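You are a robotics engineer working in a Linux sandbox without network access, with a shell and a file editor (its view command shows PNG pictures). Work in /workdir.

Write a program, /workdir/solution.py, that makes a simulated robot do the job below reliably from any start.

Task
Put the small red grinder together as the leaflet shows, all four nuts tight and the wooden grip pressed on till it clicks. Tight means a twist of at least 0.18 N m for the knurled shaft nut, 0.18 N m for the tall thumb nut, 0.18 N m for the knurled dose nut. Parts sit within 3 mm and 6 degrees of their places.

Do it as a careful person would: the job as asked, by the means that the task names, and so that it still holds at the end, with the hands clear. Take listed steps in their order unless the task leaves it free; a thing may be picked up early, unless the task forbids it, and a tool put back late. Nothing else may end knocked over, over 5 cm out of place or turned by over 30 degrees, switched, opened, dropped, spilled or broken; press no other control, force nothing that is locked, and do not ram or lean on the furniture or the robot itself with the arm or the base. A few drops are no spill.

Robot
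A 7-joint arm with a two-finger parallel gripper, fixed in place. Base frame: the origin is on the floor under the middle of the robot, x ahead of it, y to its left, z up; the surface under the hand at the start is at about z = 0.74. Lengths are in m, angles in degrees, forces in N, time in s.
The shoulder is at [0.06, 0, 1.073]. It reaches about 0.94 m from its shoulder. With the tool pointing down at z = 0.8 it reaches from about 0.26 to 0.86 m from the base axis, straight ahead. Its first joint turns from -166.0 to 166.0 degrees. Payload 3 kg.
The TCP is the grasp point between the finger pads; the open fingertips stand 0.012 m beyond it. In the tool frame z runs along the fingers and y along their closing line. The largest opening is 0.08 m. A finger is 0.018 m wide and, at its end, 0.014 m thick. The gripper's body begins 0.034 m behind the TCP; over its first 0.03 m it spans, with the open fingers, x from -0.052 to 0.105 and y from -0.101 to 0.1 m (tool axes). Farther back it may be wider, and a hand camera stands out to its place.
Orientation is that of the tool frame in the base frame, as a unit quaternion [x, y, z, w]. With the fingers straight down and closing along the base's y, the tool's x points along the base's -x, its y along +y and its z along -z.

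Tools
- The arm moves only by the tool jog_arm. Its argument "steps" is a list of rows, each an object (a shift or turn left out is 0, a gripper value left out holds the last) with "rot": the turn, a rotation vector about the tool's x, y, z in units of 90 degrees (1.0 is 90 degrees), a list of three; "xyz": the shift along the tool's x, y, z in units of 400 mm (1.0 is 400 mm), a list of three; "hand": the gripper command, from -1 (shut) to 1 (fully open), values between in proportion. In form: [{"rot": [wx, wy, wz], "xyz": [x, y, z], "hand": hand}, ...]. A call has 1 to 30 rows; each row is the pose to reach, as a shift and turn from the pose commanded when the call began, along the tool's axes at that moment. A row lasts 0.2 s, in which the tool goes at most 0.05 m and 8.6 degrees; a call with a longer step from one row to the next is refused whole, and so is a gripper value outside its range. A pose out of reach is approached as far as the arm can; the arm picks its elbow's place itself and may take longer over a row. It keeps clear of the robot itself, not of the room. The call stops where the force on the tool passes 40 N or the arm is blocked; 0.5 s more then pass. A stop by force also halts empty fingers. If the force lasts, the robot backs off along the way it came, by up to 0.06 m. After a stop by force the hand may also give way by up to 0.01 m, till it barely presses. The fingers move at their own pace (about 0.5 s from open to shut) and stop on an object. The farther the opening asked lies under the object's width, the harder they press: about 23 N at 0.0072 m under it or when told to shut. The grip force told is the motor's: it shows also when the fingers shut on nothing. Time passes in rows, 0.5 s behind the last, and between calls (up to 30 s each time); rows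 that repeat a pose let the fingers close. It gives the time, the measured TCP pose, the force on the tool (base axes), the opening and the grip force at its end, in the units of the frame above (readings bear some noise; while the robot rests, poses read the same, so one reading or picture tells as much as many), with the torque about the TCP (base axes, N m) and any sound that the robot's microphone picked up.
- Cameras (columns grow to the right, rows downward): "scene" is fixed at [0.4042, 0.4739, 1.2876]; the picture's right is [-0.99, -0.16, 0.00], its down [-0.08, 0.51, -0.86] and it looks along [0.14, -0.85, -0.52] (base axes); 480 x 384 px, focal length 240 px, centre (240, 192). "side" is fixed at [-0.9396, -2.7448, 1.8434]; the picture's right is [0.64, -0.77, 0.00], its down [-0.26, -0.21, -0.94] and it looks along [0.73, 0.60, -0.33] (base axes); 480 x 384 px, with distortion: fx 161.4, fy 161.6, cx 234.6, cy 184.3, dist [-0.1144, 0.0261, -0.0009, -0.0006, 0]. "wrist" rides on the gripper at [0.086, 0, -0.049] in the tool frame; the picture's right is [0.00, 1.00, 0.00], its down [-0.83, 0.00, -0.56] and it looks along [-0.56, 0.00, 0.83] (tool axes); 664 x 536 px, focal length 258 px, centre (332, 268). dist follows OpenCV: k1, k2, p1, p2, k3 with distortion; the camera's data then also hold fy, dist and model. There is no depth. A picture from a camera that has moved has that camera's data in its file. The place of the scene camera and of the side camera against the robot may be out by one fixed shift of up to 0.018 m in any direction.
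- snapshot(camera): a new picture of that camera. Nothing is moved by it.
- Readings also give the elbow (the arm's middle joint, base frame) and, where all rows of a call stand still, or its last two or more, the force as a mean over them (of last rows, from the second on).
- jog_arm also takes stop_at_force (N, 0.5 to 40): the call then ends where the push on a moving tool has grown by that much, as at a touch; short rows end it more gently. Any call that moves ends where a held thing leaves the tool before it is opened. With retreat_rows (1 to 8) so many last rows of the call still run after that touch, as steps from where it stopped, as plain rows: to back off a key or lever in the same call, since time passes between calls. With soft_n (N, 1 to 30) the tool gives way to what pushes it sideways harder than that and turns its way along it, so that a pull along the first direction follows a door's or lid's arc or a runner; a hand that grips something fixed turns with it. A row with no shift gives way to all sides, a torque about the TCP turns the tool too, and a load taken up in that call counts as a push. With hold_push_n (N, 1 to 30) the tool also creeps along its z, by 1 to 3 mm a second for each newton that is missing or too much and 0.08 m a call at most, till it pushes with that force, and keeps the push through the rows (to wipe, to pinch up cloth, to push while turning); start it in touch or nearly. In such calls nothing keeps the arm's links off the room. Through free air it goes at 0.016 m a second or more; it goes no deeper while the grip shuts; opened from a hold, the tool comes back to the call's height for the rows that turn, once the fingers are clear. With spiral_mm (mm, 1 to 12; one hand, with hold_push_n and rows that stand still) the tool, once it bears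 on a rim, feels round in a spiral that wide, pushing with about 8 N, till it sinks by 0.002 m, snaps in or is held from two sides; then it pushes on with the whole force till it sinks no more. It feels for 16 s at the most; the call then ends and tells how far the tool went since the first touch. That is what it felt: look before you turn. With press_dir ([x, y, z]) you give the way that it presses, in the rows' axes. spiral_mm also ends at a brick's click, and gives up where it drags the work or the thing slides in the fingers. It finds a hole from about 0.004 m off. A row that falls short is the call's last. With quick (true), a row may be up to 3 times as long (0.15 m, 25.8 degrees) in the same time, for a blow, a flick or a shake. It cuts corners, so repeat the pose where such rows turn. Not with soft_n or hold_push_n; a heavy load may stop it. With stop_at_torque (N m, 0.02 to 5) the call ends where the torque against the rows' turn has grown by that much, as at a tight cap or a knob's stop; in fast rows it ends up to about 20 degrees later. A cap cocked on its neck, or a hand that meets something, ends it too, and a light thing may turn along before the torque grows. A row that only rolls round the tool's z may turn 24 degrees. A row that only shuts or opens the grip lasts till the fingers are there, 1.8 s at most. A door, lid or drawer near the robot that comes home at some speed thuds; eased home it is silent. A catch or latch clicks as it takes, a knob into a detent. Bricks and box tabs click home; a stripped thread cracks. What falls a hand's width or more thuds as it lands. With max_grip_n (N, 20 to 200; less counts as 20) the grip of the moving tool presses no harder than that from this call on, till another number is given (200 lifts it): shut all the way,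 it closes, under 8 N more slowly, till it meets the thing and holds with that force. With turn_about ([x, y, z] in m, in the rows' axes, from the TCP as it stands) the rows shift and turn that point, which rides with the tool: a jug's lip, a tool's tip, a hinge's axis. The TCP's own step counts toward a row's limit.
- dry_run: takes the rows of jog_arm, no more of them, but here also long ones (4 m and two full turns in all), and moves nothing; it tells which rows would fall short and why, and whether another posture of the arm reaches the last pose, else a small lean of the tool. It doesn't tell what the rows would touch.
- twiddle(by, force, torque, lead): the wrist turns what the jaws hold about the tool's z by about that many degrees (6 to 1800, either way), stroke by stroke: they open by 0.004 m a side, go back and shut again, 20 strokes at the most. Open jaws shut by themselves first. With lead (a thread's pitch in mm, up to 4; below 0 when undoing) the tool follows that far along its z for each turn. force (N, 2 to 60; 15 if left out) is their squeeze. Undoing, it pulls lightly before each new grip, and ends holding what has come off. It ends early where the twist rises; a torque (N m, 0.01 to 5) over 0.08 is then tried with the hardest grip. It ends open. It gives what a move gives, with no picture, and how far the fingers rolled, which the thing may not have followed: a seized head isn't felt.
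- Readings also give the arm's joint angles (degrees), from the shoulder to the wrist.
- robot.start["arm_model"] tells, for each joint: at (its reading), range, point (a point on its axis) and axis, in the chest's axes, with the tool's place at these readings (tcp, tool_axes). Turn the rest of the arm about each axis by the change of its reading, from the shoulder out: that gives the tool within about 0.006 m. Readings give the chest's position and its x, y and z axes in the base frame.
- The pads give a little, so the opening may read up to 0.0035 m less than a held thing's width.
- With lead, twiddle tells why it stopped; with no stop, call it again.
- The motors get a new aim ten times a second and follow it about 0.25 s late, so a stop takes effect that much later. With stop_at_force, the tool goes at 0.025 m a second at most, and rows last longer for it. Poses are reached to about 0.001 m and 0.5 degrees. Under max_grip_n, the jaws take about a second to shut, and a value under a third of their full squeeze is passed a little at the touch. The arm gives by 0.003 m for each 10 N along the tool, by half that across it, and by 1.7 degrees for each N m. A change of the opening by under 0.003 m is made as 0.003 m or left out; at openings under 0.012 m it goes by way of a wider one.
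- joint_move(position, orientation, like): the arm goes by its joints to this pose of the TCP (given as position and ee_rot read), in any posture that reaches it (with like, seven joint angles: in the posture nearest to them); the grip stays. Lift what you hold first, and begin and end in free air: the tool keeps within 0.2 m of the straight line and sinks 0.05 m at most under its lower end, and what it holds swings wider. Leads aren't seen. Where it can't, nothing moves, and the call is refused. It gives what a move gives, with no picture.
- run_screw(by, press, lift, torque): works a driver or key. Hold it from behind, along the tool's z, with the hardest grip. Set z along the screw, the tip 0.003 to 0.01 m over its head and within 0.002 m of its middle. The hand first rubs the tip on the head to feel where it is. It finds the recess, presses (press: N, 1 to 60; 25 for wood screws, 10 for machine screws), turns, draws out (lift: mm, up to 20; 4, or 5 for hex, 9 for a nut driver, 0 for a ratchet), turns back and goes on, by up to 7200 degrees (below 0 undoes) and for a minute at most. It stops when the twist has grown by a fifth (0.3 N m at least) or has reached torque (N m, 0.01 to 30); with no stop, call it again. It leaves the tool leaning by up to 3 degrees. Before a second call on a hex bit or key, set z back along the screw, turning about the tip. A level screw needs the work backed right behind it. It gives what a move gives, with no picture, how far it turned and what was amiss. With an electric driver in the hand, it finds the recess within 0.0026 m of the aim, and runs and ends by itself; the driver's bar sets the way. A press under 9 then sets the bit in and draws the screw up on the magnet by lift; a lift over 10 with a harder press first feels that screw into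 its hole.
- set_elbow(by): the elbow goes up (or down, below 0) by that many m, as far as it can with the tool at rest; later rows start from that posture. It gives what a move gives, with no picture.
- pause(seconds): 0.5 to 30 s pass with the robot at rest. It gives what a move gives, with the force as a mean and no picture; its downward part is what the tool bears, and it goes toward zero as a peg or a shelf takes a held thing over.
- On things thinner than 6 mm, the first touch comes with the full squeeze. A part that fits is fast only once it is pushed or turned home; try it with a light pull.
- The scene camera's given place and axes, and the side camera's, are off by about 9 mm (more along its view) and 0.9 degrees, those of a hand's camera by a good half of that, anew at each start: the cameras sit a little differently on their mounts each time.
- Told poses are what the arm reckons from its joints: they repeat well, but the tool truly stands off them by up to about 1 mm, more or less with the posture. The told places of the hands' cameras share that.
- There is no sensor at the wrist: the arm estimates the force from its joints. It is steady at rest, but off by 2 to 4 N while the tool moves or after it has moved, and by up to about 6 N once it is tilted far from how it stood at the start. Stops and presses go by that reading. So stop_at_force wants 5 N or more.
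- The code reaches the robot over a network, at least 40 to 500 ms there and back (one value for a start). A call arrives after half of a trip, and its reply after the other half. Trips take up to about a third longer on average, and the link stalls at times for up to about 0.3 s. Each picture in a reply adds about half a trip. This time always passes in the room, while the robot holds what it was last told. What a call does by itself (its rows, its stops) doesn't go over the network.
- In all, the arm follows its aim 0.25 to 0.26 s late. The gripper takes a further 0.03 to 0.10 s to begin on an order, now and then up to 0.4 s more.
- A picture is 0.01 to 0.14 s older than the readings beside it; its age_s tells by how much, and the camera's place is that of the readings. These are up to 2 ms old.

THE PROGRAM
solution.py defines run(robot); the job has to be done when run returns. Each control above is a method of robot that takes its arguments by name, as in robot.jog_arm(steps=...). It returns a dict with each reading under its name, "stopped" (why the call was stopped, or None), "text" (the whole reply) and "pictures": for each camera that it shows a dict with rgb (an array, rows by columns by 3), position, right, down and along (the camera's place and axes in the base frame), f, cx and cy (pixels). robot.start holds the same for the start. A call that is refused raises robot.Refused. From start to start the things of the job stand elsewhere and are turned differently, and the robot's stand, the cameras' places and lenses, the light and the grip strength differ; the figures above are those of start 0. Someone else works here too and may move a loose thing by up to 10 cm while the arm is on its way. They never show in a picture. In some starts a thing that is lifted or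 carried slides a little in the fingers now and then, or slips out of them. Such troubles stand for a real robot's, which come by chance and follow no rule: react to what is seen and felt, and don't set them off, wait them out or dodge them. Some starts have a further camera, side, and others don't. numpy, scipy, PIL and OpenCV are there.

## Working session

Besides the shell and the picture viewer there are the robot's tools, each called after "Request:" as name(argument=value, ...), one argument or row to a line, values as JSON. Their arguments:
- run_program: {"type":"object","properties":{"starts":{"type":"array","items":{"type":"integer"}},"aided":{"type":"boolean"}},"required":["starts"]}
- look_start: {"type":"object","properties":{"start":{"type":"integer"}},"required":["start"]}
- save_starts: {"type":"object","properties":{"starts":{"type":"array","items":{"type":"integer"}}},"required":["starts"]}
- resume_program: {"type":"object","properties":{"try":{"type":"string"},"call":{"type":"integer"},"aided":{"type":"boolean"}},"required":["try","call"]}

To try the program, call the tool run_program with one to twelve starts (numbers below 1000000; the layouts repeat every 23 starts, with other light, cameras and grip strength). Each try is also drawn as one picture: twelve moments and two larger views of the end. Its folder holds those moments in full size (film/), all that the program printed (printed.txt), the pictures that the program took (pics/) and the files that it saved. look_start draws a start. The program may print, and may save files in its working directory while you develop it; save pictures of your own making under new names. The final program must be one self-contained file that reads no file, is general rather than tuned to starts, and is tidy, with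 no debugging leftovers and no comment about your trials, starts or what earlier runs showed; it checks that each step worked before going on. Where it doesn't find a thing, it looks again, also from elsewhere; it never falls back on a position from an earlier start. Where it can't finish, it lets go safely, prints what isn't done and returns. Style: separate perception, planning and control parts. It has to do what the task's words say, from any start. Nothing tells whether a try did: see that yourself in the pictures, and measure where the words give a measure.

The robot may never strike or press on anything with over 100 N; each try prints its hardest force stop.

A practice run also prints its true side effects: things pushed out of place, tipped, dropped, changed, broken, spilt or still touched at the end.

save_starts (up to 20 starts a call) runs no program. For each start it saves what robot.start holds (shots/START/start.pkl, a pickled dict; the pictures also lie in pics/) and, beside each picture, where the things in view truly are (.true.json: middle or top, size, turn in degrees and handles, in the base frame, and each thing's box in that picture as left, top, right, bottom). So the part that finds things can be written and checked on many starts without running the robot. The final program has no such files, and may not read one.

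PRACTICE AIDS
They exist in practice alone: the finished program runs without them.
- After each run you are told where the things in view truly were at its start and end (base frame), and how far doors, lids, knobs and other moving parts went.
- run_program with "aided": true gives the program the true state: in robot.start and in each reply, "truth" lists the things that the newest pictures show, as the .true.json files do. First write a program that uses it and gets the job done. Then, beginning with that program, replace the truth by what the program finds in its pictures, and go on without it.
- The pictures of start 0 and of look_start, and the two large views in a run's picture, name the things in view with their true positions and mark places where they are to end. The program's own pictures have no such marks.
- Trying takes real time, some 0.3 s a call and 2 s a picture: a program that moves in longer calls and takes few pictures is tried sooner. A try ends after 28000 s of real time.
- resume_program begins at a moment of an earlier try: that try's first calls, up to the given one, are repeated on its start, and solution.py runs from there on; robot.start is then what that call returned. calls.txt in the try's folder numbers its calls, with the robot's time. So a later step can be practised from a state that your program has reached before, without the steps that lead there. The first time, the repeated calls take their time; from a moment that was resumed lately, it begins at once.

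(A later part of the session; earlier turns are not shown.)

```bash
cd /workdir && cat src/f_plan.py
```

```text
def surface(shape, step):
    points = shape.skin(step)
    return np.float32(points[shape.distance(points) > -0.1 * step])


@functools.lru_cache(maxsize=None)
def finger_points(opening):
    return surface(Shape(*finger_blocks(opening, opening)), 4 * MM)


def placed(poses, points):
    """The points as each of the poses places them; x, y and z come first."""
    poses = np.float32(poses).transpose(1, 0, 2)[:3]
    return poses[..., :3] @ np.float32(points.T) + poses[..., 3:]


HAND_POINTS = surface(HAND, 11 * MM)
HAND_CORNERS = np.vstack([solid.hull() for solid in HAND.solids])
# Margins in mm, from the least that will do, and the cost of having none wider.
FINGER_MARGINS = ((1, 3.0), (2, 1.5), (3.5, 0.5), (6, 0.0))
HAND_MARGINS = ((3.5, 3.0), (7, 1.0), (13, 0.0))
PLAYS = ((6.5, 0.0), (4.5, 0.5), (2.8, 1.5))


class Relief:
    """The tops and undersides of things over a square of level cells."""

    def __init__(self, things, middle, reach, cell):
        self.low = np.float32(middle[:2]) - reach
        self.cell = cell
        self.size = int(2 * reach / cell)
        layers = np.full((2, self.size ** 2), -9, np.float32)
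        for thing in things:
            if (np.abs(thing.low + thing.high - 2 * middle) < thing.high - thing.low + 2 * reach)[:2].all():
                points = placed(thing.pose[None], thing.shape.skin(1.3 * cell))[:, 0]
                for layer, sign in zip(layers, (1, -1)):
                    np.maximum.at(layer, self.cells(points), sign * points[2])
        layers = layers.reshape(2, self.size, self.size)
        layers[:, [0, -1]] = layers[:, :, [0, -1]] = -9
        self.layers = [cv2.morphologyEx(layer, cv2.MORPH_CLOSE, np.ones((3, 3))) for layer in layers]
        self.grown = {}

    def cells(self, points):
        row, column = (np.clip((points[axis] - self.low[axis]) / self.cell, 0, self.size - 1).astype(np.int32)
                       for axis in (0, 1))
        return row * self.size + column

    def layer(self, index, margin):
        """The tops (0) or the negated undersides (1), grown by a margin in mm."""
        if (index, margin) not in self.grown:
            grow = cv2.dilate if margin > 0 else cv2.erode
            disc = cv2.getStructuringElement(cv2.MORPH_ELLIPSE, (2 * round(abs(margin) * MM / self.cell) + 1,) * 2)
            layer = grow(self.layers[index], disc) + np.float32(margin * MM)
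            layer[[0, -1]] = layer[:, [0, -1]] = -9
            self.grown[index, margin] = layer.ravel()
        return self.grown[index, margin]

    def crowding(self, points, margins, way=()):
        """The cost, for each set of points, of leaving by the corners of a way and then straight up."""
        costs = np.zeros(points.shape[1])
        stops = [np.zeros(3)] + [start + share * (end - start) for start, end in zip([np.zeros(3), *way], way)
                                 for share in (0.1, 0.25, 0.5, 0.75, 1)]
        for stop in stops:
            moved = points + np.float32(np.atleast_2d(stop)).T[..., None]
            cells, here = self.cells(moved), np.full(len(costs), np.inf)
            for margin, cost in margins:
                clear = moved[2] > self.layer(0, margin)[cells]
                if stop is not stops[-1]:
                    clear |= -moved[2] > self.layer(1, margin)[cells]
                here[clear.all(axis=1)] = cost
            costs = np.maximum(costs, here)
        return costs

    def clears(self, points, margin, way=()):
        return self.crowding(points, [(margin, 0.0)], way) == 0

    def covers(self, points):
        """Whether something hangs or lies over any of the points."""
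        undersides = -self.layer(1, -1.5)[self.cells(points)]
        return ((undersides > points[2] + 4 * MM) & (undersides < 8)).any()


class Room:
    """What the arm has to keep clear of: things, and a level floor."""

    def __init__(self, things, floor=TABLE):
        self.things = list(things)
        self.floor = floor
        self.reliefs = {}

    def without(self, thing):
        return Room([other for other in self.things if other is not thing], self.floor)

    def whole(self):
        return Relief(self.things, np.zeros(3), 1.2, 4 * MM)

    def about(self, point):
        key = tuple(np.round(point[:2] / 0.05))
        if key not in self.reliefs:
            self.reliefs[key] = Relief(self.things, np.r_[key, 0] * 0.05, 0.26, MM)
        return self.reliefs[key]

    def heights(self, points):
        return points[2].min(axis=-1) - self.floor

    def crowding(self, balls):
        """The cost, for each set of the arm's balls, of being so near to things."""
        gaps = balls[..., 2].min(axis=1) - self.floor
        for thing in self.things:
            near = ((balls > thing.low - 80 * MM) & (balls < thing.high + 80 * MM)).all(axis=2)
            if near.any():
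                np.minimum.at(gaps, np.nonzero(near)[0], thing.shape.distance(apply(inverse(thing.pose), balls[near])))
        return np.where(gaps > 51 * MM, 6 * np.maximum(0, (78 * MM - gaps) / (27 * MM)) ** 2, np.inf)


class Grasps:
    """Poses of the tool in a thing's frame. A row holds one grasp and those that the thing's symmetry makes of it."""

    def __init__(self, kind, grasps):
        poses, self.widths, self.costs = map(np.array, zip(*grasps))
        count = kind.folds or 36
        turns = np.array([frame(rotation=turn(Z * 2 * np.pi * index / count)) for index in range(count)])
        self.poses = turns @ poses[:, None]


@functools.lru_cache(maxsize=None)
def all_grasps(kind):
    """Every pinch across the thing's axis, with the tool leaning any way about the fingers' closing line."""
    leans = np.r_[0:45:5, 45:141 if kind.rolls else 61:7.5] * DEG
    grasps = []
    for hold, lean in itertools.product(kind.holds, np.r_[leans, -leans[1:]]):
        rotation = turn(Y * lean) @ np.diag([-1.0, 1, -1])
        lowest = hold.floor + 1.8 * MM + 8.6 * MM * np.cos(lean) + 9 * MM * abs(np.sin(lean))
        yaws = np.arange(0, 360 / kind.folds, 360 / hold.turns) * DEG if kind.folds else [0.0]
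        for (rank, height), place, back in itertools.product(
                enumerate(np.unique(np.maximum(hold.heights, lowest))), hold.places, hold.backs if lean else [0]):
            pose = frame(np.r_[place, height] + back * np.sign(lean) * X - PAD_MIDDLE * rotation[:, 2], rotation)
            line = apply(inverse(pose), np.r_[place, 0] + np.linspace(*hold.span, 100)[:, None] * Z)
            contact = np.mean(np.abs(line[:, ::2] - [0, PAD_MIDDLE]).max(axis=1) < 8.5 * MM) * np.ptp(hold.span)
            cost = hold.cost + 0.4 * rank + back / (6 * MM) + 2 * max(0.0, 1 - contact / (9 * MM))
            for yaw in yaws if contact > 4 * MM else ():
                turned = frame(rotation=turn(Z * yaw)) @ pose
                if kind.shape.distance(apply(turned, finger_points(hold.width + 2 * MM))).min() > 0.2 * MM:
                    grasps.append((turned, hold.width, cost))
    return Grasps(kind, grasps)


@functools.lru_cache(maxsize=None)
def slanting_grasps(kind):
    """Pinches of a lying thing by its ends or corners: good enough to shift it, but not to fit it."""
    skin, grasps = kind.shape.skin(MM), []
    skin = skin[np.abs(skin[:, 0]) < 3 * MM]
    for slant, height, lean, back in itertools.product(
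            np.arange(-70, 71, 10) * DEG, np.linspace(0.2, 0.8, 5) * kind.shape.high[2],
            np.arange(-40, 41, 10) * DEG, np.array([0, 3.5]) * MM):
        flat = turn(X * slant) @ np.array([-Y, Z, -X]).T
        strip = (skin - height * Z) @ flat
        strip = strip[np.abs(strip[:, 0]) < 9 * MM]
        ends = np.array([strip[side * strip[:, 1] > (side * strip[:, 1]).max() - 0.4 * MM].mean(axis=0) for side in (-1, 1)])
        width, skew = round(np.ptp(strip[:, 1]) / (2 * MM)) * 2 * MM, np.abs(ends[:, 0]).max()
        if skew < 5.5 * MM:
            pose = frame(height * Z + flat @ [0, ends[:, 1].mean(), -back], flat @ turn(Y * lean)) @ frame(-PAD_MIDDLE * Z)
            if kind.shape.distance(apply(pose, finger_points(width + 4 * MM))).min() > 0.2 * MM:
                grasps.append((pose, width, (skew + back) / (3 * MM)))
    return Grasps(kind, grasps)


class Access(NamedTuple):
    """How the hand gets at a thing: its way out when open, and its way out when it holds the thing."""
    cost: float
    thing: Thing
    grasp: np.ndarray
    joints: np.ndarray
    width: float
    opening: float
    open_way: tuple
    held_way: tuple


class Site:
    """The ways to get at a thing at one pose among others, worked out as they are asked for.

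    For a place where the thing is to be put, held_way says how it gets there.
    """

    def __init__(self, chain, others, thing, grasps, held_way=None, cost=0.0):
        self.chain = chain
        self.others = others
        self.thing = thing
        self.grasps = grasps
        self.held_way = held_way
        self.tools = thing.pose @ grasps.poses
        lean = np.arccos(np.clip(-self.tools[..., 2, 2], -1, 1))
        lowest = self.tools[..., 2, 3] + (self.tools[..., 2, :3] @ HAND_CORNERS.T).min(axis=-1) - others.floor
        self.costs = np.where(lean < 75 * DEG, cost + (lean / (30 * DEG)) ** 2, np.inf)
        self.costs += np.where(lowest > 3.5 * MM, np.maximum(0, 1 - lowest / (10 * MM)), np.inf)
        self.accesses = {}

    def own(self):
        return Relief([self.thing], self.thing.middle, self.thing.shape.span + 20 * MM, MM)

    def lifts(self):
        """The ways by which the thing itself can leave its place, and their costs."""
        if self.held_way is not None:
            return [(self.held_way, 0.0)]
        points = placed(self.thing.pose[None], self.thing.shape.skin(2 * MM))
        near, rise = self.others.about(self.thing.middle), 4 * MM * Z
        ways = [(rise, rise + 45 * MM * level(angle)) for angle in np.arange(0, 360, 30) * DEG]
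        return [((), 0.0)] * (not near.covers(points)) + [(way, 1.5) for way in ways if near.clears(points, -1.5, way)[0]]

    def best(self, rows):
        """For each row of grasps, the cheapest access or None."""
        fresh = [row for row in rows if row not in self.accesses]
        self.accesses.update(dict.fromkeys(fresh))
        for width in np.unique(self.grasps.widths[fresh]):
            wanted = np.isin(np.arange(len(self.costs)), fresh) & (self.grasps.widths == width)
            chosen = np.argwhere(np.isfinite(self.costs) & wanted[:, None])
            for (row, _), access in zip(chosen, self.assess(tuple(chosen.T), width) if len(chosen) else ()):
                if access.cost < (self.accesses[row].cost if self.accesses[row] else np.inf):
                    self.accesses[row] = access
        return [self.accesses[row] for row in rows]

    def assess(self, chosen, width):
        tools, near = self.tools[chosen], self.others.about(self.thing.middle)
        hand, shut = placed(tools, HAND_POINTS), placed(tools, finger_points(width))
        costs, openings, backed = np.full(len(tools), np.inf), np.zeros(len(tools)), np.zeros(len(tools), bool)
        back = -60 * MM * tools[:, :3, 2]
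        for slanting in (False, True):
            rest = np.flatnonzero((costs > 2) & (tools[:, 2, 2] > -0.98) if slanting else costs > 0)
            way = (back[rest],) if slanting else ()
            extra = slanting + near.crowding(hand[:, rest], HAND_MARGINS, way)
            extra[~self.own.clears(hand[:, rest], HAND_MARGINS[0][0], way)] = np.inf
            for play, cost in PLAYS:
                opening = max(width + 2 * play * MM, 13 * MM)
                live = extra + cost < costs[rest]
                index, live_way = rest[live], tuple(corner[live] for corner in way)
                fingers = placed(tools[index], finger_points(opening))
                total = extra[live] + cost + near.crowding(fingers, FINGER_MARGINS, live_way)
                better = (total < costs[index]) & self.own.clears(fingers, 1, live_way) & (self.others.heights(fingers) > MM)
                costs[index[better]], openings[index[better]], backed[index[better]] = total[better], opening, slanting
        lift = np.full(len(tools), -1)
        for number, (way, cost) in enumerate(self.lifts):
            rest = np.flatnonzero(np.isfinite(costs) & (lift < 0))
            extra = 0.5 * near.crowding(shut[:, rest], FINGER_MARGINS, way) + cost
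            good = np.isfinite(extra) & near.clears(hand[:, rest], HAND_MARGINS[0][0], way)
            costs[rest[good]] += extra[good]
            lift[rest[good]] = number
        costs[lift < 0] = np.inf
        joints, live = np.zeros((len(tools), 7)), lift >= 0
        if live.any():
            joints[live], slack = self.chain.solve(tools[live])
            costs[live] += (self.costs[chosen][live] + self.chain.strain(joints[live], slack)
                            + self.others.crowding(self.chain.links(joints[live])))
        return [Access(costs[index], self.thing, grasp, joints[index], width, openings[index],
                       (back[index],) if backed[index] else (), self.lifts[lift[index]][0] if live[index] else ())
                for index, grasp in enumerate(self.grasps.poses[chosen])]


class Transfer(NamedTuple):
    cost: float
    pick: Access
    place: Access


def pair(picks, places, limit=np.inf):
    """The cheapest way to take a thing from one of the picks to one of the places without letting go."""
    costs, best = picks[0].grasps.costs, None
    for pick, place in itertools.product(picks, places) if picks[0].lifts else ():
        bounds = costs + pick.costs.min(axis=1) + place.costs.min(axis=1)
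        order = np.argsort(bounds)
        for rows in np.array_split(order, 1 + pick.costs.size // 150):
            rows = rows[bounds[rows] < limit]
            if not len(rows):
                break
            rows = [row for row, first in zip(rows, pick.best(rows))
                    if first and costs[row] + first.cost + place.costs[row].min() < limit]
            for row, first, last in zip(rows, pick.best(rows), place.best(rows)):
                if last and costs[row] + first.cost + last.cost < limit:
                    best = Transfer(costs[row] + first.cost + last.cost, first, last)
                    limit = best.cost
    return best


def raised(tool, height):
    """The tool's pose lifted, if need be, till the fingertips are at that height."""
    return shifted(tool, max(0.0, height - apply(tool, finger_points(30 * MM))[:, 2].min()) * Z)


def gaze(target, distance, azimuth, lean):
    """A camera that looks at the target, leaning from straight down toward the azimuth."""
    rotation = turn(Z * azimuth) @ turn(-Y * lean) @ np.array([Y, X, -Z])
    return frame(target - distance * rotation[:, 2], rotation)


class Planner:
    """Chooses grasps, places to look from and ways between them."""

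    def __init__(self, chain):
        self.chain = chain

    def seats(self, others, step, body, grasps):
        """The sites at which a step's part may be let go: on its seat or, where that is too tight, just above."""
        return [Site(self.chain, others, Thing(step.kind, shifted(step.landing(body), drop * Z)), grasps,
                     tuple(body[:3, :3] @ corner for corner in step.way), drop / (2.5 * MM)) for drop in step.drops]

    def spare_spot(self, others, thing):
        """The spot among the things on the table that is farthest from them and still in easy reach."""
        relief = Room(others.things + [thing]).whole
        feet = [(other.pose[1::-1, 3] - relief.low) / relief.cell for other in others.things if other.kind is not EASEL]
        among = cv2.fillConvexPoly(np.zeros((relief.size,) * 2, np.uint8), cv2.convexHull(np.int32(feet)), 1)
        cells = np.nonzero(among)
        free, lofty, inside = (cv2.distanceTransform(np.uint8(mask), cv2.DIST_L2, 5)[cells] * relief.cell
                               for mask in (relief.layers[0] < 0, relief.layers[0] < TABLE + 40 * MM, among))
        spots = np.transpose(cells) * relief.cell + relief.low
        merits = (np.minimum(free, thing.shape.span + max(0.06, 2 * thing.shape.high[2]))
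                  + 0.4 * np.minimum(lofty, 0.15) + 0.2 * np.minimum(inside, 0.05)
                  - 30 * (np.linalg.norm(spots, axis=1) - 0.56) ** 4 - 0.02 * np.linalg.norm(spots - thing.middle[:2], axis=1))
        return np.r_[spots[merits.argmax()], TABLE]

    def spare_places(self, others, thing, grasps):
        """Sites on a spare spot, with the thing turned every way in which it can rest."""
        spot = self.spare_spot(others, thing)
        rests = [(0, 0.0), (90, 0.0), (102, 0.5), (115, 1.5)] if thing.kind.rolls else [(0, 0.0)]
        return [Site(self.chain, others, Thing(thing.kind, frame(spot, turn(Z * yaw * DEG)) @ thing.kind.resting(tilt)),
                     grasps, (), cost)
                for tilt, cost in rests for yaw in (range(0, 360, 45) if tilt or thing.kind.folds else [0])]

    def picks(self, others, thing, grasps):
        return [Site(self.chain, others, version, grasps) for version in thing.versions()]

    def transfer(self, room, thing, step, body):
        """The next move that brings the thing to the step's seat, and whether it ends there.

        If it cannot go there at once, it is put down elsewhere to be gripped anew, or a neighbour is put aside.
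        """
        others, grasps = room.without(thing), all_grasps(thing.kind)
        picks, seats = self.picks(others, thing, grasps), self.seats(others, step, body, grasps)
        direct = pair(picks, seats)
        if direct and direct.cost < 11:
            return direct, True
        move = self.freeing(room, thing) or self.detour(others, picks, seats, direct.cost + 3 if direct else np.inf)
        if not move and not direct and thing.lying:
            move = self.aside(room, thing, slanting_grasps(thing.kind))
        return (move, False) if move else (direct, True)

    def detour(self, others, picks, seats, limit):
        """The best move to a spare place from which the thing can go on to its seat."""
        best, thing, grasps = None, picks[0].thing, picks[0].grasps
        for place in self.spare_places(others, thing, grasps):
            first = pair(picks, [place], limit)
            if first:
                settled = Thing(thing.kind, thing.kind.settled(place.thing.pose))
                second = pair(self.picks(others, settled, grasps), seats, min(limit - first.cost, 11))
                if second:
                    best, limit = first, 0.85 * (first.cost + second.cost)
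        return best

    def aside(self, room, thing, grasps, limit=np.inf):
        others = room.without(thing)
        return pair(self.picks(others, thing, grasps), self.spare_places(others, thing, grasps), limit)

    def freeing(self, room, thing):
        """A move that takes away a loose neighbour that is in the way."""
        points, effort = apply(thing.pose, thing.shape.skin(thing.shape.span / 4)), self.effort(room.things, thing, 12)
        gaps = {other: other.shape.distance(apply(inverse(other.pose), points)).min() - (other.high[2] - TABLE)
                for other in room.things if other.loose and other is not thing}
        near = [other for other in sorted(gaps, key=gaps.get) if gaps[other] < 0.05]
        for gone in [[other] for other in near] + [near] * (len(near) > 1):
            if self.effort([other for other in room.things if other not in gone], thing, 12) < effort - 2:
                for other in gone:
                    move = self.aside(room, other, all_grasps(other.kind), 12)
                    if move:
                        return move
        return None

    def effort(self, things, thing, limit):
        """The least cost of getting at the thing among the others, up to a limit."""
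        sites = self.picks(Room(things).without(thing), thing, all_grasps(thing.kind))
        there_and_back = pair(sites, sites, 2 * limit)
        return there_and_back.pick.cost if there_and_back else limit

    def walled_in(self, room, thing, earlier, body):
        """Whether the parts of the earlier steps, once fitted, will be in the arm's way to the thing."""
        fixed = [other for other in room.things if not other.loose]
        later = self.effort(fixed + [Thing(step.kind, body @ step.seat) for step in earlier], thing, 12)
        return later > 4 and later > self.effort(fixed, thing, 12) + 1.5

    def vantage(self, room, joints, mount, points, distance, earlier=(), leans=(34, 22, 46, 10, 58)):
        """A tool pose and posture from which the camera sees the points, from another side than the earlier views."""
        target = points.mean(axis=0)
        choices = list(itertools.product((1, 1.25, 1.6), range(len(leans)), np.arange(0, 360, 20) * DEG))
        cameras = np.array([gaze(target, scale * distance, azimuth, leans[rank] * DEG) for scale, rank, azimuth in choices])
        tools = cameras @ inverse(mount.true)
        postures, slack = self.chain.solve(tools)
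        moving = placed(tools, np.vstack([HAND_POINTS, finger_points(0.08)]))
        costs = (np.array([3 * (scale - 1) + 0.25 * rank for scale, rank, _ in choices])
                 + self.chain.strain(postures, slack) + 0.2 * np.abs(postures - joints).max(axis=1)
                 + 3 * room.crowding(self.chain.links(postures)))
        costs[~room.whole.clears(moving, 24) | (room.heights(moving) < 20 * MM)] = np.inf
        for view in earlier:
            apart = np.arccos(np.clip(cameras[:, :3, 2] @ unit(target - view.camera[:3, 3]), -1, 1))
            costs += 4 * np.maximum(0, 1 - apart / (45 * DEG))
        screens = [(thing.shape, thing.pose) for thing in room.things if thing.high[2] > points[:, 2].min() + 20 * MM]
        best, limit = None, np.inf
        for index in np.argsort(costs):
            if costs[index] >= limit:
                break
            cost = costs[index] + 6 * screened(points, cameras[index, :3, 3], screens).mean()
            if cost < limit:
                best, limit = (tools[index], postures[index]), cost - 0.2
        return best

    def stance(self, room, tools, opening):
        """Of some tool poses, the one that has the most room and the easiest posture, with that posture."""
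        postures, slack = self.chain.solve(tools)
        near = room.about(tools[0, :3, 3])
        costs = (self.chain.strain(postures, slack) + room.crowding(self.chain.links(postures))
                 + near.crowding(placed(tools, HAND_POINTS), HAND_MARGINS)
                 + near.crowding(placed(tools, finger_points(opening)), FINGER_MARGINS))
        return (tools[costs.argmin()], postures[costs.argmin()]) if costs.min() < np.inf else None

    def route(self, room, start, joints, goal, goal_joints, carried):
        """Legs of tool poses from start to goal: up, across as the joints swing, and down.

        carried are the points of the fingers and of what they hold, in the tool's frame.
        """
        moving = np.vstack([HAND_POINTS, carried])
        for height in np.arange(min(start[2, 3], goal[2, 3]), TABLE + 0.56, 0.025):
            ends = np.array([start, goal])
            ends[:, 2, 3] = np.maximum(ends[:, 2, 3], height)
            (first, last), slack = self.chain.solve(ends, np.array([joints, goal_joints]))
            if slack.min() < 0:
                continue
            postures = np.linspace(first, last, 2 + int(np.abs(last - first).max() / (1.5 * DEG)))
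            arc = self.chain.forward(postures)[0]
            points = placed(arc, moving)
            if (room.heights(points).min() > 15 * MM and room.whole.clears(points, 16).all()
                    and room.crowding(self.chain.links(postures)).max() < 1.5):
                return [ends[:1], np.vstack([arc[1:-1], ends[1:]]), goal[None]]
        return None
```

```bash
cd /workdir && cat src/h_fit.py dev/spy.py dev/build.py dev/lib.py
```

```text
class Fitter:
    """Does the job: looks about, and fits the parts one by one."""

    def __init__(self, robot):
        self.arm = Arm(robot)
        self.planner = Planner(self.arm.chain)
        self.bench = None
        self.load = None
        self.grip = None

    @property
    def room(self):
        """Till the table has been surveyed, the hand stays above all that may stand on it."""
        if self.bench is None or len(self.bench.things) == 1:
            return Room(self.bench.things if self.bench else [], TABLE + 0.27)
        return Room(self.bench.things)

    # Moving

    def travel(self, goal, joints):
        room, carried = self.room, finger_points(round(self.arm.opening, 3))
        if self.load:
            carried = np.vstack([carried, apply(self.load.pose, self.load.shape.skin(6 * MM))])
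        legs = self.planner.route(room, self.arm.aim, self.arm.joints, goal, joints, carried)
        if legs is None:
            raise Setback("there is no free way")
        tight = not room.whole.clears(placed(goal[None], np.vstack([HAND_POINTS, carried])), 12)[0]
        arrived = self.arm.follow(legs[:2] if tight else legs) and (not tight or self.arm.feel(goal, 8))
        self.check_load()
        if not arrived or apart(self.arm.pose, goal)[0] > 4 * MM:
            raise Setback("the arm was stopped on its way")

    def check_load(self):
        if self.load and abs(self.arm.opening - self.grip) > 5 * MM:
            raise Setback(f"the {self.load.kind.name} slipped out")

    def leave(self, way, height):
        """Draws the tool out by the corners of a way, then up till the fingers are so high."""
        start = self.arm.aim
        for corner in way:
            self.arm.feel(shifted(start, corner), 12)
        self.arm.feel(raised(self.arm.aim, height), 12)

    # Looking

    def view(self, points, distance, earlier=(), **wishes):
        stance = self.planner.vantage(self.room, self.arm.joints, self.arm.mount, points, distance, earlier, **wishes)
        if stance is None:
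            return []
        self.travel(*stance)
        return [self.arm.look()]

    def views(self, points, distance, count, **wishes):
        views = []
        for _ in range(count):
            views += self.view(points, distance, views, **wishes)
        return views

    def explore(self):
        """Finds the grinder, calibrates the camera on it and surveys the table."""
        arm = self.arm
        body = find_body(View(arm.robot.start["pictures"]["wrist"], arm.pose, arm.opening, arm.mount))
        ahead = heading(arm.pose[:3, 3])
        for reach, azimuth in itertools.product((0.62, 0.5, 0.75), ahead + np.radians([0, 40, -40, -80, 80])):
            if body is None:
                for view in self.view(np.array([reach * level(azimuth) + (TABLE + 0.1) * Z]), 0.4):
                    body = find_body(view)
        if body is None:
            raise Setback("the grinder is not to be seen")
        self.bench = Bench(body)
        views = self.views(apply(body, np.array([[45, 0, 190]]) * MM), 0.2, 5)
        self.bench.calibrate(views)
        views += self.survey()
        self.bench.things += find_easels(self.bench.body.pose, views)
        self.bench.search(views, 0.5)
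        self.bench.search(views, 0.3)

    def survey(self):
        patch = np.array(list(itertools.product((-60, 0, 60), (-80, 0, 80), [5])))
        places = ([(180, y, 0) for y in range(-450, 451, 225)] + [(-50, y, 0) for y in (420, 180)]
                  + [(-150, 0, 0)] + [(-50, y, 0) for y in (-180, -420)])
        return [view for place in places for view in
                self.view(apply(self.bench.body.pose, (patch + place) * MM), 0.38, leans=(22, 34, 10, 46))]

    def seek(self, kind, about):
        """Looks for a missing thing, first near where it was and then all over the table."""
        if about is not None:
            patch = about * [1, 1, 0] + np.array([0.08 * level(angle) + (TABLE + 0.01) * Z for angle in range(6)])
            self.bench.search(self.views(patch, 0.3, 3), 0.5, about)
        if not self.bench.loose(kind):
            views = self.survey()
            self.bench.search(views, 0.5)
            self.bench.search(views, 0.3)
        if not self.bench.loose(kind):
            raise Setback(f"the {kind.name} is not to be seen")

    def examine(self, thing):
        """Has a close look at a loose thing and its neighbours."""
        views = self.view(apply(thing.pose, thing.shape.skin(thing.shape.span / 2)), 0.15 + thing.shape.span)
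        self.bench.review(views, thing.middle)
        if thing not in self.bench.things:
            raise Setback(f"the {thing.kind.name} is not where it was")
        return views

    # Handling

    def pick(self, thing, access, views):
        arm, before = self.arm, thing.pose
        tool = access.thing.pose @ access.grasp
        entry = shifted(tool, access.open_way[-1] if access.open_way else 0)
        arm.spread(access.opening)
        self.travel(raised(entry, thing.high[2] + 25 * MM), access.joints)
        there = self.bench.confirm(thing, views + [arm.look()])
        if not there or apart(before, thing.pose)[0] > 3 * MM:
            raise Setback(f"the {thing.kind.name} is not where it was")
        correction = thing.pose @ inverse(before)
        arm.follow([[raised(correction @ entry, thing.high[2] + 20 * MM)]])
        if not all(arm.feel(correction @ pose) for pose in [entry] * bool(access.open_way) + [tool]):
            self.leave(access.open_way, thing.high[2] + 25 * MM)
            raise Setback(f"something is in the way to the {thing.kind.name}")
        arm.spread(0)
        if not -4.5 * MM < arm.opening - access.width < 2.5 * MM:
            arm.spread(access.opening)
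            self.leave(access.open_way, thing.high[2] + 25 * MM)
            raise Setback(f"the fingers did not close well on the {thing.kind.name}")
        self.bench.things.remove(thing)
        self.load, self.grip = Thing(thing.kind, inverse(access.grasp)), arm.opening
        start = arm.aim
        for corner in [*access.held_way, (access.held_way[-1] if access.held_way else 0) + 25 * MM * Z]:
            arm.feel(shifted(start, corner), 12)
        self.check_load()
        self.load.move(measure_load(self.load, [arm.look()])[0])

    def bring(self, access, above):
        """Carries the load to so far above its place; gives the tool's pose for the place as seen from there."""
        place = shifted(access.thing.pose, access.held_way[-1] if access.held_way else 0)
        self.travel(shifted(place @ inverse(self.load.pose), above * Z), access.joints)
        view = self.arm.look()
        self.load.move(measure_load(self.load, [view])[0])
        return view

    def release(self, access, pose, loose):
        thing = Thing(self.load.kind, pose, loose)
        self.arm.spread(access.opening)
        self.load = None
        self.leave(access.open_way, thing.high[2] + 20 * MM)
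        return thing

    def set_down(self, access):
        """Puts the load on the table."""
        self.bring(access, 25 * MM)
        tool = access.thing.pose @ inverse(self.load.pose)
        self.arm.follow([[shifted(tool, 15 * MM * Z)]])
        self.arm.feel(shifted(tool, -1 * MM * Z), 5)
        self.bench.things.append(self.release(access, self.load.kind.settled(access.thing.pose), True))

    def insert(self, step, access):
        """Lowers the load onto its seat and lets go."""
        arm, bench = self.arm, self.bench
        drop = access.thing.pose[2, 3] - step.landing(bench.body.pose)[2, 3]
        clear = step.entry - step.offset[2] - drop
        view = self.bring(access, clear + 12 * MM)
        body = bench.sighted_body([view], [(self.load.shape, view.tool @ self.load.pose)])
        tool = body @ inverse(bench.body.pose) @ access.thing.pose @ inverse(self.load.pose)
        corners = [shifted(tool, corner) for corner in access.held_way[::-1]]
        arm.follow([[shifted((corners + [tool])[0], (clear + 5 * MM) * Z)]])
        for corner in corners:
            arm.feel(corner)
        arm.feel(shifted(tool, (0 if drop else -2 * MM) * Z))
        if arm.pose[2, 3] - tool[2, 3] > 2.5 * MM:
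            arm.search_hole(8)
        short = arm.pose[2, 3] - tool[2, 3]
        self.check_load()
        return self.release(access, shifted(step.landing(bench.body.pose), short * Z * (short > 2.5 * MM)), False)

    def upright(self, point, opening):
        """Goes over a point with the tool pointing down."""
        tools = np.array([frame(point, turn(Z * yaw * DEG) @ np.diag([-1.0, 1, -1])) for yaw in range(0, 360, 15)])
        stance = self.planner.stance(self.room, tools, opening)
        if stance is None:
            raise Setback("there is no room for the hand")
        self.arm.spread(opening)
        self.travel(shifted(stance[0], 25 * MM * Z), stance[1])
        return stance[0]

    def screw(self, step, nut):
        """Runs a nut down its thread and tightens it."""
        arm, seat = self.arm, self.bench.body.pose @ step.seat
        above = nut.shape.high[2] + 3 * MM
        tool = self.upright(nut.pose[:3, 3] + above * Z, 2 * nut.shape.high[0] + 12 * MM)
        arm.feel(tool)
        for _ in range(8):
            left = arm.pose[2, 3] - above - seat[2, 3]
            arm.twiddle(float(np.clip(360 * left / PITCH, 360, 1800)), PITCH if left > 0.6 * MM else 0.1 * PITCH)
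            if arm.said("torque asked for"):
                break
        nut.move(seat)
        self.leave((), nut.high[2] + 20 * MM)

    def press(self, step, thing):
        seat = self.bench.body.pose @ step.seat
        tool = self.upright(thing.pose[:3, 3] + (thing.shape.high[2] + 20 * MM) * Z, 0)
        self.arm.feel(frame(seat[:3, 3] + (thing.shape.high[2] + 2 * MM) * Z, tool[:3, :3]), 28)
        thing.move(seat)
        self.leave((), thing.high[2] + 20 * MM)

    def push(self, step, thing):
        body = self.bench.body.pose
        end = apply(body @ step.seat, [thing.shape.high[0], 0, 10 * MM])
        turns = [body[:3, :3] @ turn(Y * lean * DEG) @ np.diag([-flip, flip, -1.0]) for lean in (20, 30) for flip in (1, -1)]
        tools = np.array([frame(end, rotation) @ frame((9 * MM * np.sign(rotation[2, 0]) * -1, 0, -12 * MM)) for rotation in turns])
        stance = self.planner.stance(self.room.without(thing), tools, 0)
        start = shifted(stance[0], (step.offset[0] + 15 * MM) * body[:3, 0])
        self.arm.spread(0)
        self.travel(shifted(start, 30 * MM * Z), stance[1])
        self.arm.feel(start)
        self.arm.feel(stance[0])
        thing.move(body @ step.seat)
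        self.leave([20 * MM * body[:3, 0]], thing.high[2] + 30 * MM)

    def fit(self, step):
        bench, kind, last = self.bench, step.kind, None
        for _ in range(12):
            try:
                if not bench.loose(kind):
                    self.seek(kind, last)
                thing = min(bench.loose(kind), key=lambda thing: self.planner.effort(bench.things, thing, 12))
                last = thing.middle
                views = self.examine(thing)
                move, direct = self.planner.transfer(self.room, thing, step, bench.body.pose)
                if move is None:
                    raise Setback(f"the hand cannot get at the {kind.name}")
                if np.linalg.norm(move.pick.thing.middle - thing.middle) > MM:
                    thing = move.pick.thing
                    views = self.examine(thing)
                    move = self.planner.aside(self.room, thing, all_grasps(thing.kind))
                self.pick(thing, move.pick, views)
                if not direct:
                    self.set_down(move.place)
                    continue
                part = self.insert(step, move.place)
                bench.things.append(part)
                if step.finish:
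                    getattr(self, step.finish)(step, part)
                views = self.views(apply(part.pose, part.shape.skin(part.shape.span / 2)), 0.13 + part.shape.span, 2)
                bench.inspect(kind, part.pose, views)
                bench.fitted.append(part)
                return
            except Setback as setback:
                print(setback)
                if self.load:
                    raise

    def assemble(self):
        self.explore()
        for step in STEPS:
            self.fit(step)


def run(robot):
    Fitter(robot).assemble()
# ---- development harness (never part of the final file) ----
import pickle,time,traceback,sys as _sys
np.set_printoptions(precision=1,suppress=True,linewidth=200)
LOG=[]; REPLIES=[]; STATES={}; F=None
def log(*a):
    LOG.append(' '.join(map(str,a)))
def B(p): return apply(inverse(F.bench.body.pose),p)*1000 if F.bench else np.array(p)*1000
def lean_of(T): return np.degrees(np.arccos(np.clip(abs(T[2,2]),0,1)))
_SKIP=('time','position','ee_rot','force','ft_torque','opening','grasp_force','joint angles','elbow','chest position','chest axes',"joints allow a turn about the tool's z of",'mean force','stops so far','truth')
class Spy:
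    def __init__(s,r,n=0): s.r=r; s.start=r.start; s.Refused=r.Refused; s.n=n; s.truth=None
    def __getattr__(s,name):
        def f(**kw):
            s.n+=1
            try: rep=getattr(s.r,name)(**kw)
            except s.r.Refused as e: log(f'  #{s.n} {name} REFUSED {e}'); REPLIES.append((s.n,name,kw,str(e))); raise
            keep={k:v for k,v in rep.items() if k!='pictures'}
            keep['pictures']={c:{k:v for k,v in p.items() if k!='rgb'} for c,p in (rep.get('pictures') or {}).items()}
            REPLIES.append((s.n,name,kw,keep))
            if name=='snapshot':
                s.truth=rep.get('truth'); log(f'  #{s.n} snap')
            elif name!='pause':
                T=frame(rep['position'],Rotation.from_quat(rep['ee_rot']).as_matrix())
                extra=[x[:150] for x in rep['text'].split('\n') if x.split(':')[0] not in _SKIP]
                args={k:(len(v) if k=='steps' else round(v,2) if isinstance(v,float) else v) for k,v in kw.items() if k!='press_dir'}
                hand=kw.get('steps',[{}])[0].get('hand')
                log(f"  #{s.n} {name[:4]}{list(args.values())}{'' if hand is None else ' h%.0f'%((hand+1)*40)} t{rep['time']:.0f} {B(T[:3,3])} l{lean_of(T):.0f} F{np.array(rep['force'])} o{rep['opening']*1000:.1f} g{rep['grasp_force']:.0f} q{np.round(rep['joint angles']).astype(int)}",*extra)
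            return rep
        return f
def _wrap(owner,name,before=None,after=None):
    orig=owner[name] if isinstance(owner,dict) else getattr(owner,name)
    def f(*a,**k):
        note=before(*a,**k) if before else None
        t=time.process_time(); r=orig(*a,**k)
        if after: after(r,note,time.process_time()-t,*a,**k)
        return r
    if isinstance(owner,dict): owner[name]=f
    else: setattr(owner,name,f)
def _diff(a,b,R=np.eye(3)): return f"d{R.T@(b[:3,3]-a[:3,3])*1000} r{R.T@turn_vector(b@inverse(a))/DEG}"
def _acc(a):
    T=a.thing.pose@a.grasp; return f"c{a.cost:.1f} lean{lean_of(T):.0f} w{a.width*1000:.0f} o{a.opening*1000:.0f}{'B' if a.open_way else ''}{'S' if a.held_way else ''} at{B(a.thing.middle)} q{np.degrees(a.joints).round().astype(int)}"
def _truth(kind,p):
    names={'spring':'coil spring','shaft nut':'knurled shaft nut','thumb nut':'tall thumb nut','sweeper':'doser sweeper','dose nut':'knurled dose nut','wooden grip':'wooden lever grip','small lid':'small doser lid','hopper':'amber hopper','large lid':'large hopper lid'}
    c=[t for t in F.arm.robot.truth or [] if t['name']==names.get(kind.name,kind.name)]
    if not c: return ''
    t=min(c,key=lambda t:np.linalg.norm(t['centre']-p)); return f"TRUTH{B(t['centre'])} off{B(t['centre'])-B(p)} tilt{t.get('tilt')} yaw{t['yaw']-90-heading(F.bench.body.pose[:3,0])/DEG:.0f}"
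_lk=[0]
_wrap(globals(),'likeness',None,lambda r,n,t,*a,**k:_lk.__setitem__(0,r))
_wrap(globals(),'measure_load',None,lambda r,n,t,load,views:log(f" load {load.kind.name} s{r[1]:.2f}",_diff(load.pose,r[0]),_truth(load.kind,apply(views[-1].tool@r[0],load.shape.middle))))
_wrap(Bench,'calibrate',None,lambda r,n,t,b,v:log(f" calib s{r:.2f} n{len(v)} body",b.body.pose[:3,3]*1000,heading(b.body.pose[:3,0])/DEG,'mount',v[0].mount.error[:3,3]*1000,turn_vector(v[0].mount.error)/DEG))
_wrap(Bench,'search',lambda b,*a:list(b.things),lambda r,n,t,b,v,least,about=None:log(f" search {least} {t:.0f}s found",[f"{x.kind.name}{B(x.middle).round().astype(int)}" for x in b.things if x not in n],'missing',[k.name for k in b.missing]))
_wrap(Bench,'confirm',lambda b,th,v:th.pose,lambda r,n,t,b,th,v:log(f" confirm {th.kind.name} {r} s{_lk[0]:.2f} n{len(v)}",_diff(n,th.pose),_truth(th.kind,th.middle) if len(v)>1 else '') if r is not None and (len(v)>1 or not r or _lk[0]<.45 or apart(n,th.pose)[0]>2*MM) else None)
_wrap(Bench,'sighted_body',None,lambda r,n,t,b,*a:log(" body",_diff(b.body.pose,r,r[:3,:3])))
_wrap(Bench,'inspect',None,lambda r,n,t,b,kind,pose,v:log(f" inspect {kind.name} s{r[1]:.2f} at{B(r[0][:3,3])}",_diff(pose,r[0],b.body.pose[:3,:3]),_truth(kind,apply(r[0],kind.shape.middle))))
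_wrap(Planner,'transfer',None,lambda r,n,t,*a:log(f" plan {t:.0f}s",r[0] and f"{r[0].pick.thing.kind.name} {'direct' if r[1] else 'ASIDE'} {r[0].cost:.1f} [{_acc(r[0].pick)}] -> [{_acc(r[0].place)}]"))
def _pack(t): return t.kind.name,t.pose,t.loose
def _state():
    b=F.bench; return dict(n=F.arm.robot.n,things=[_pack(t) for t in b.things],fitted=[b.things.index(t) for t in b.fitted],missing=[k.name for k in b.missing],aim=F.arm.aim,mount=(F.arm.mount.samples[-9:],F.arm.mount.told,F.arm.mount.error),first=FIRST)
def _step(f,step):
    i=STEPS.index(step); STATES[i]=_state(); log(f"== step {i} {step.kind.name} (call {F.arm.robot.n})"); _save()
    if i>=globals().get('STOP',99): raise SystemExit
_wrap(Fitter,'fit',_step)
_init=Setback.__init__
Setback.__init__=lambda s,*a:(log(' SETBACK',*a),_init(s,*a))[1]
def _save():
    open('log.txt','w').write('\n'.join(LOG)+'\n'); pickle.dump(dict(replies=REPLIES,states=STATES,first=FIRST),open('trace.pkl','wb'))
def _restore(F,S):
    K={k.name:k for k in globals().values() if isinstance(k,Kind)}
    b=F.bench=Bench(S['things'][0][1]); b.things+=[Thing(K[n],p,l) for n,p,l in S['things'][1:]]; b.fitted=[b.things[i] for i in S['fitted']]; b.missing=[K[n] for n in S['missing']]
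    F.arm.aim=S['aim']; F.arm.mount.samples,F.arm.mount.told,F.arm.mount.error=S['mount']
def run(robot):
    global F,FIRST
    S=globals().get('RESUME'); spy=Spy(robot,S['n'] if S else 0)
    FIRST=S['first'] if S else {k:v for k,v in robot.start.items() if k!='pictures'}
    try:
        if S:
            spy.start=FIRST; F=Fitter(spy); _restore(F,S); spy.pause(seconds=0.5); F.arm.reading=REPLIES[-1][3]
            if 'experiment' in globals(): experiment(F)
            else:
                F.explore=lambda:None; F.fetch_early=lambda:None; fit0=F.fit; F.fit=lambda step:fit0(step) if STEPS.index(step)>=S['step'] else True
                F.assemble()
        else:
            F=Fitter(spy); F.assemble()
    except SystemExit: pass
    except Exception: log(traceback.format_exc()); print(traceback.format_exc()[-600:])
    try: STATES['end']=_state()
    except Exception: pass
    log('hardest',[r[3].get('stops so far') for r in REPLIES if isinstance(r[3],dict) and 'stops so far' in r[3]][-1:]); _save()
"""build.py [spy] [stop=N] [resume=RUN:STEP] [extra.py]"""
import sys,glob,pickle,base64
src=''.join(open(f).read() for f in sorted(glob.glob('src/*.py')))
for a in sys.argv[1:]:
    if a=='spy': src+='\n\n'+open('dev/spy.py').read()
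    elif a.startswith('stop='): src+=f'\nSTOP={a[5:]}\n'
    elif a.startswith('resume='):
        run,step=a[7:].split(':'); S=pickle.load(open(f'runs/{run}/trace.pkl','rb'))['states'][step if step=='end' else int(step)]; S['step']=99 if step=='end' else int(step)
        src+=f'\nimport base64\nRESUME=pickle.loads(base64.b64decode({base64.b64encode(pickle.dumps(S))!r}))\n'; print('resume call',S['n'])
    else: src+='\n\n'+open(a).read()
compile(src,'solution.py','exec')
open('solution.py','w').write(src); print(len(src.splitlines()),'lines')
import sys,glob,pickle,time,json,os
sys.path[:0]=['dev']
_src=''.join(open(f).read() for f in sorted(glob.glob('src/*.py')))
open('dev/_all.py','w').write(_src)
from _all import *
from sheet import *
np.set_printoptions(precision=3,suppress=True,linewidth=160)
def tool_of(r): return frame(r['position'],Rotation.from_quat(r['ee_rot']).as_matrix())
def draw(view,items,scale=2,box=None):
    box=box or (0,0,664,536); im=np.array(crop(view.rgb,box,scale))
    for sh,T,*lab in items:
        _,px,_=visible_outline(view,sh,T)
        for u,v in (px-box[:2]+.5)*scale-.5: cv2.circle(im,(int(round(u)),int(round(v))),1 if scale>1.9 else 0,(0,255,0),-1)
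        if lab and len(px): cv2.putText(im,str(lab[0]),tuple(((px.min(0)-box[:2])*scale).astype(int)),0,0.45,(255,255,0),1)
    return Image.fromarray(im)
def load(k,run='007'):
    d=pickle.load(open(f'runs/{run}_start{k}/shots.pkl','rb')); m=Mount(); vs=[]
    for p in d['shots']:
        v=View(p,tool_of(p['read']),p['read']['opening'],m); v.tag=p['tag']; v.truth=p.get('truth'); v.read=p['read']; vs.append(v)
    m.error=d['error']; return d,vs
```

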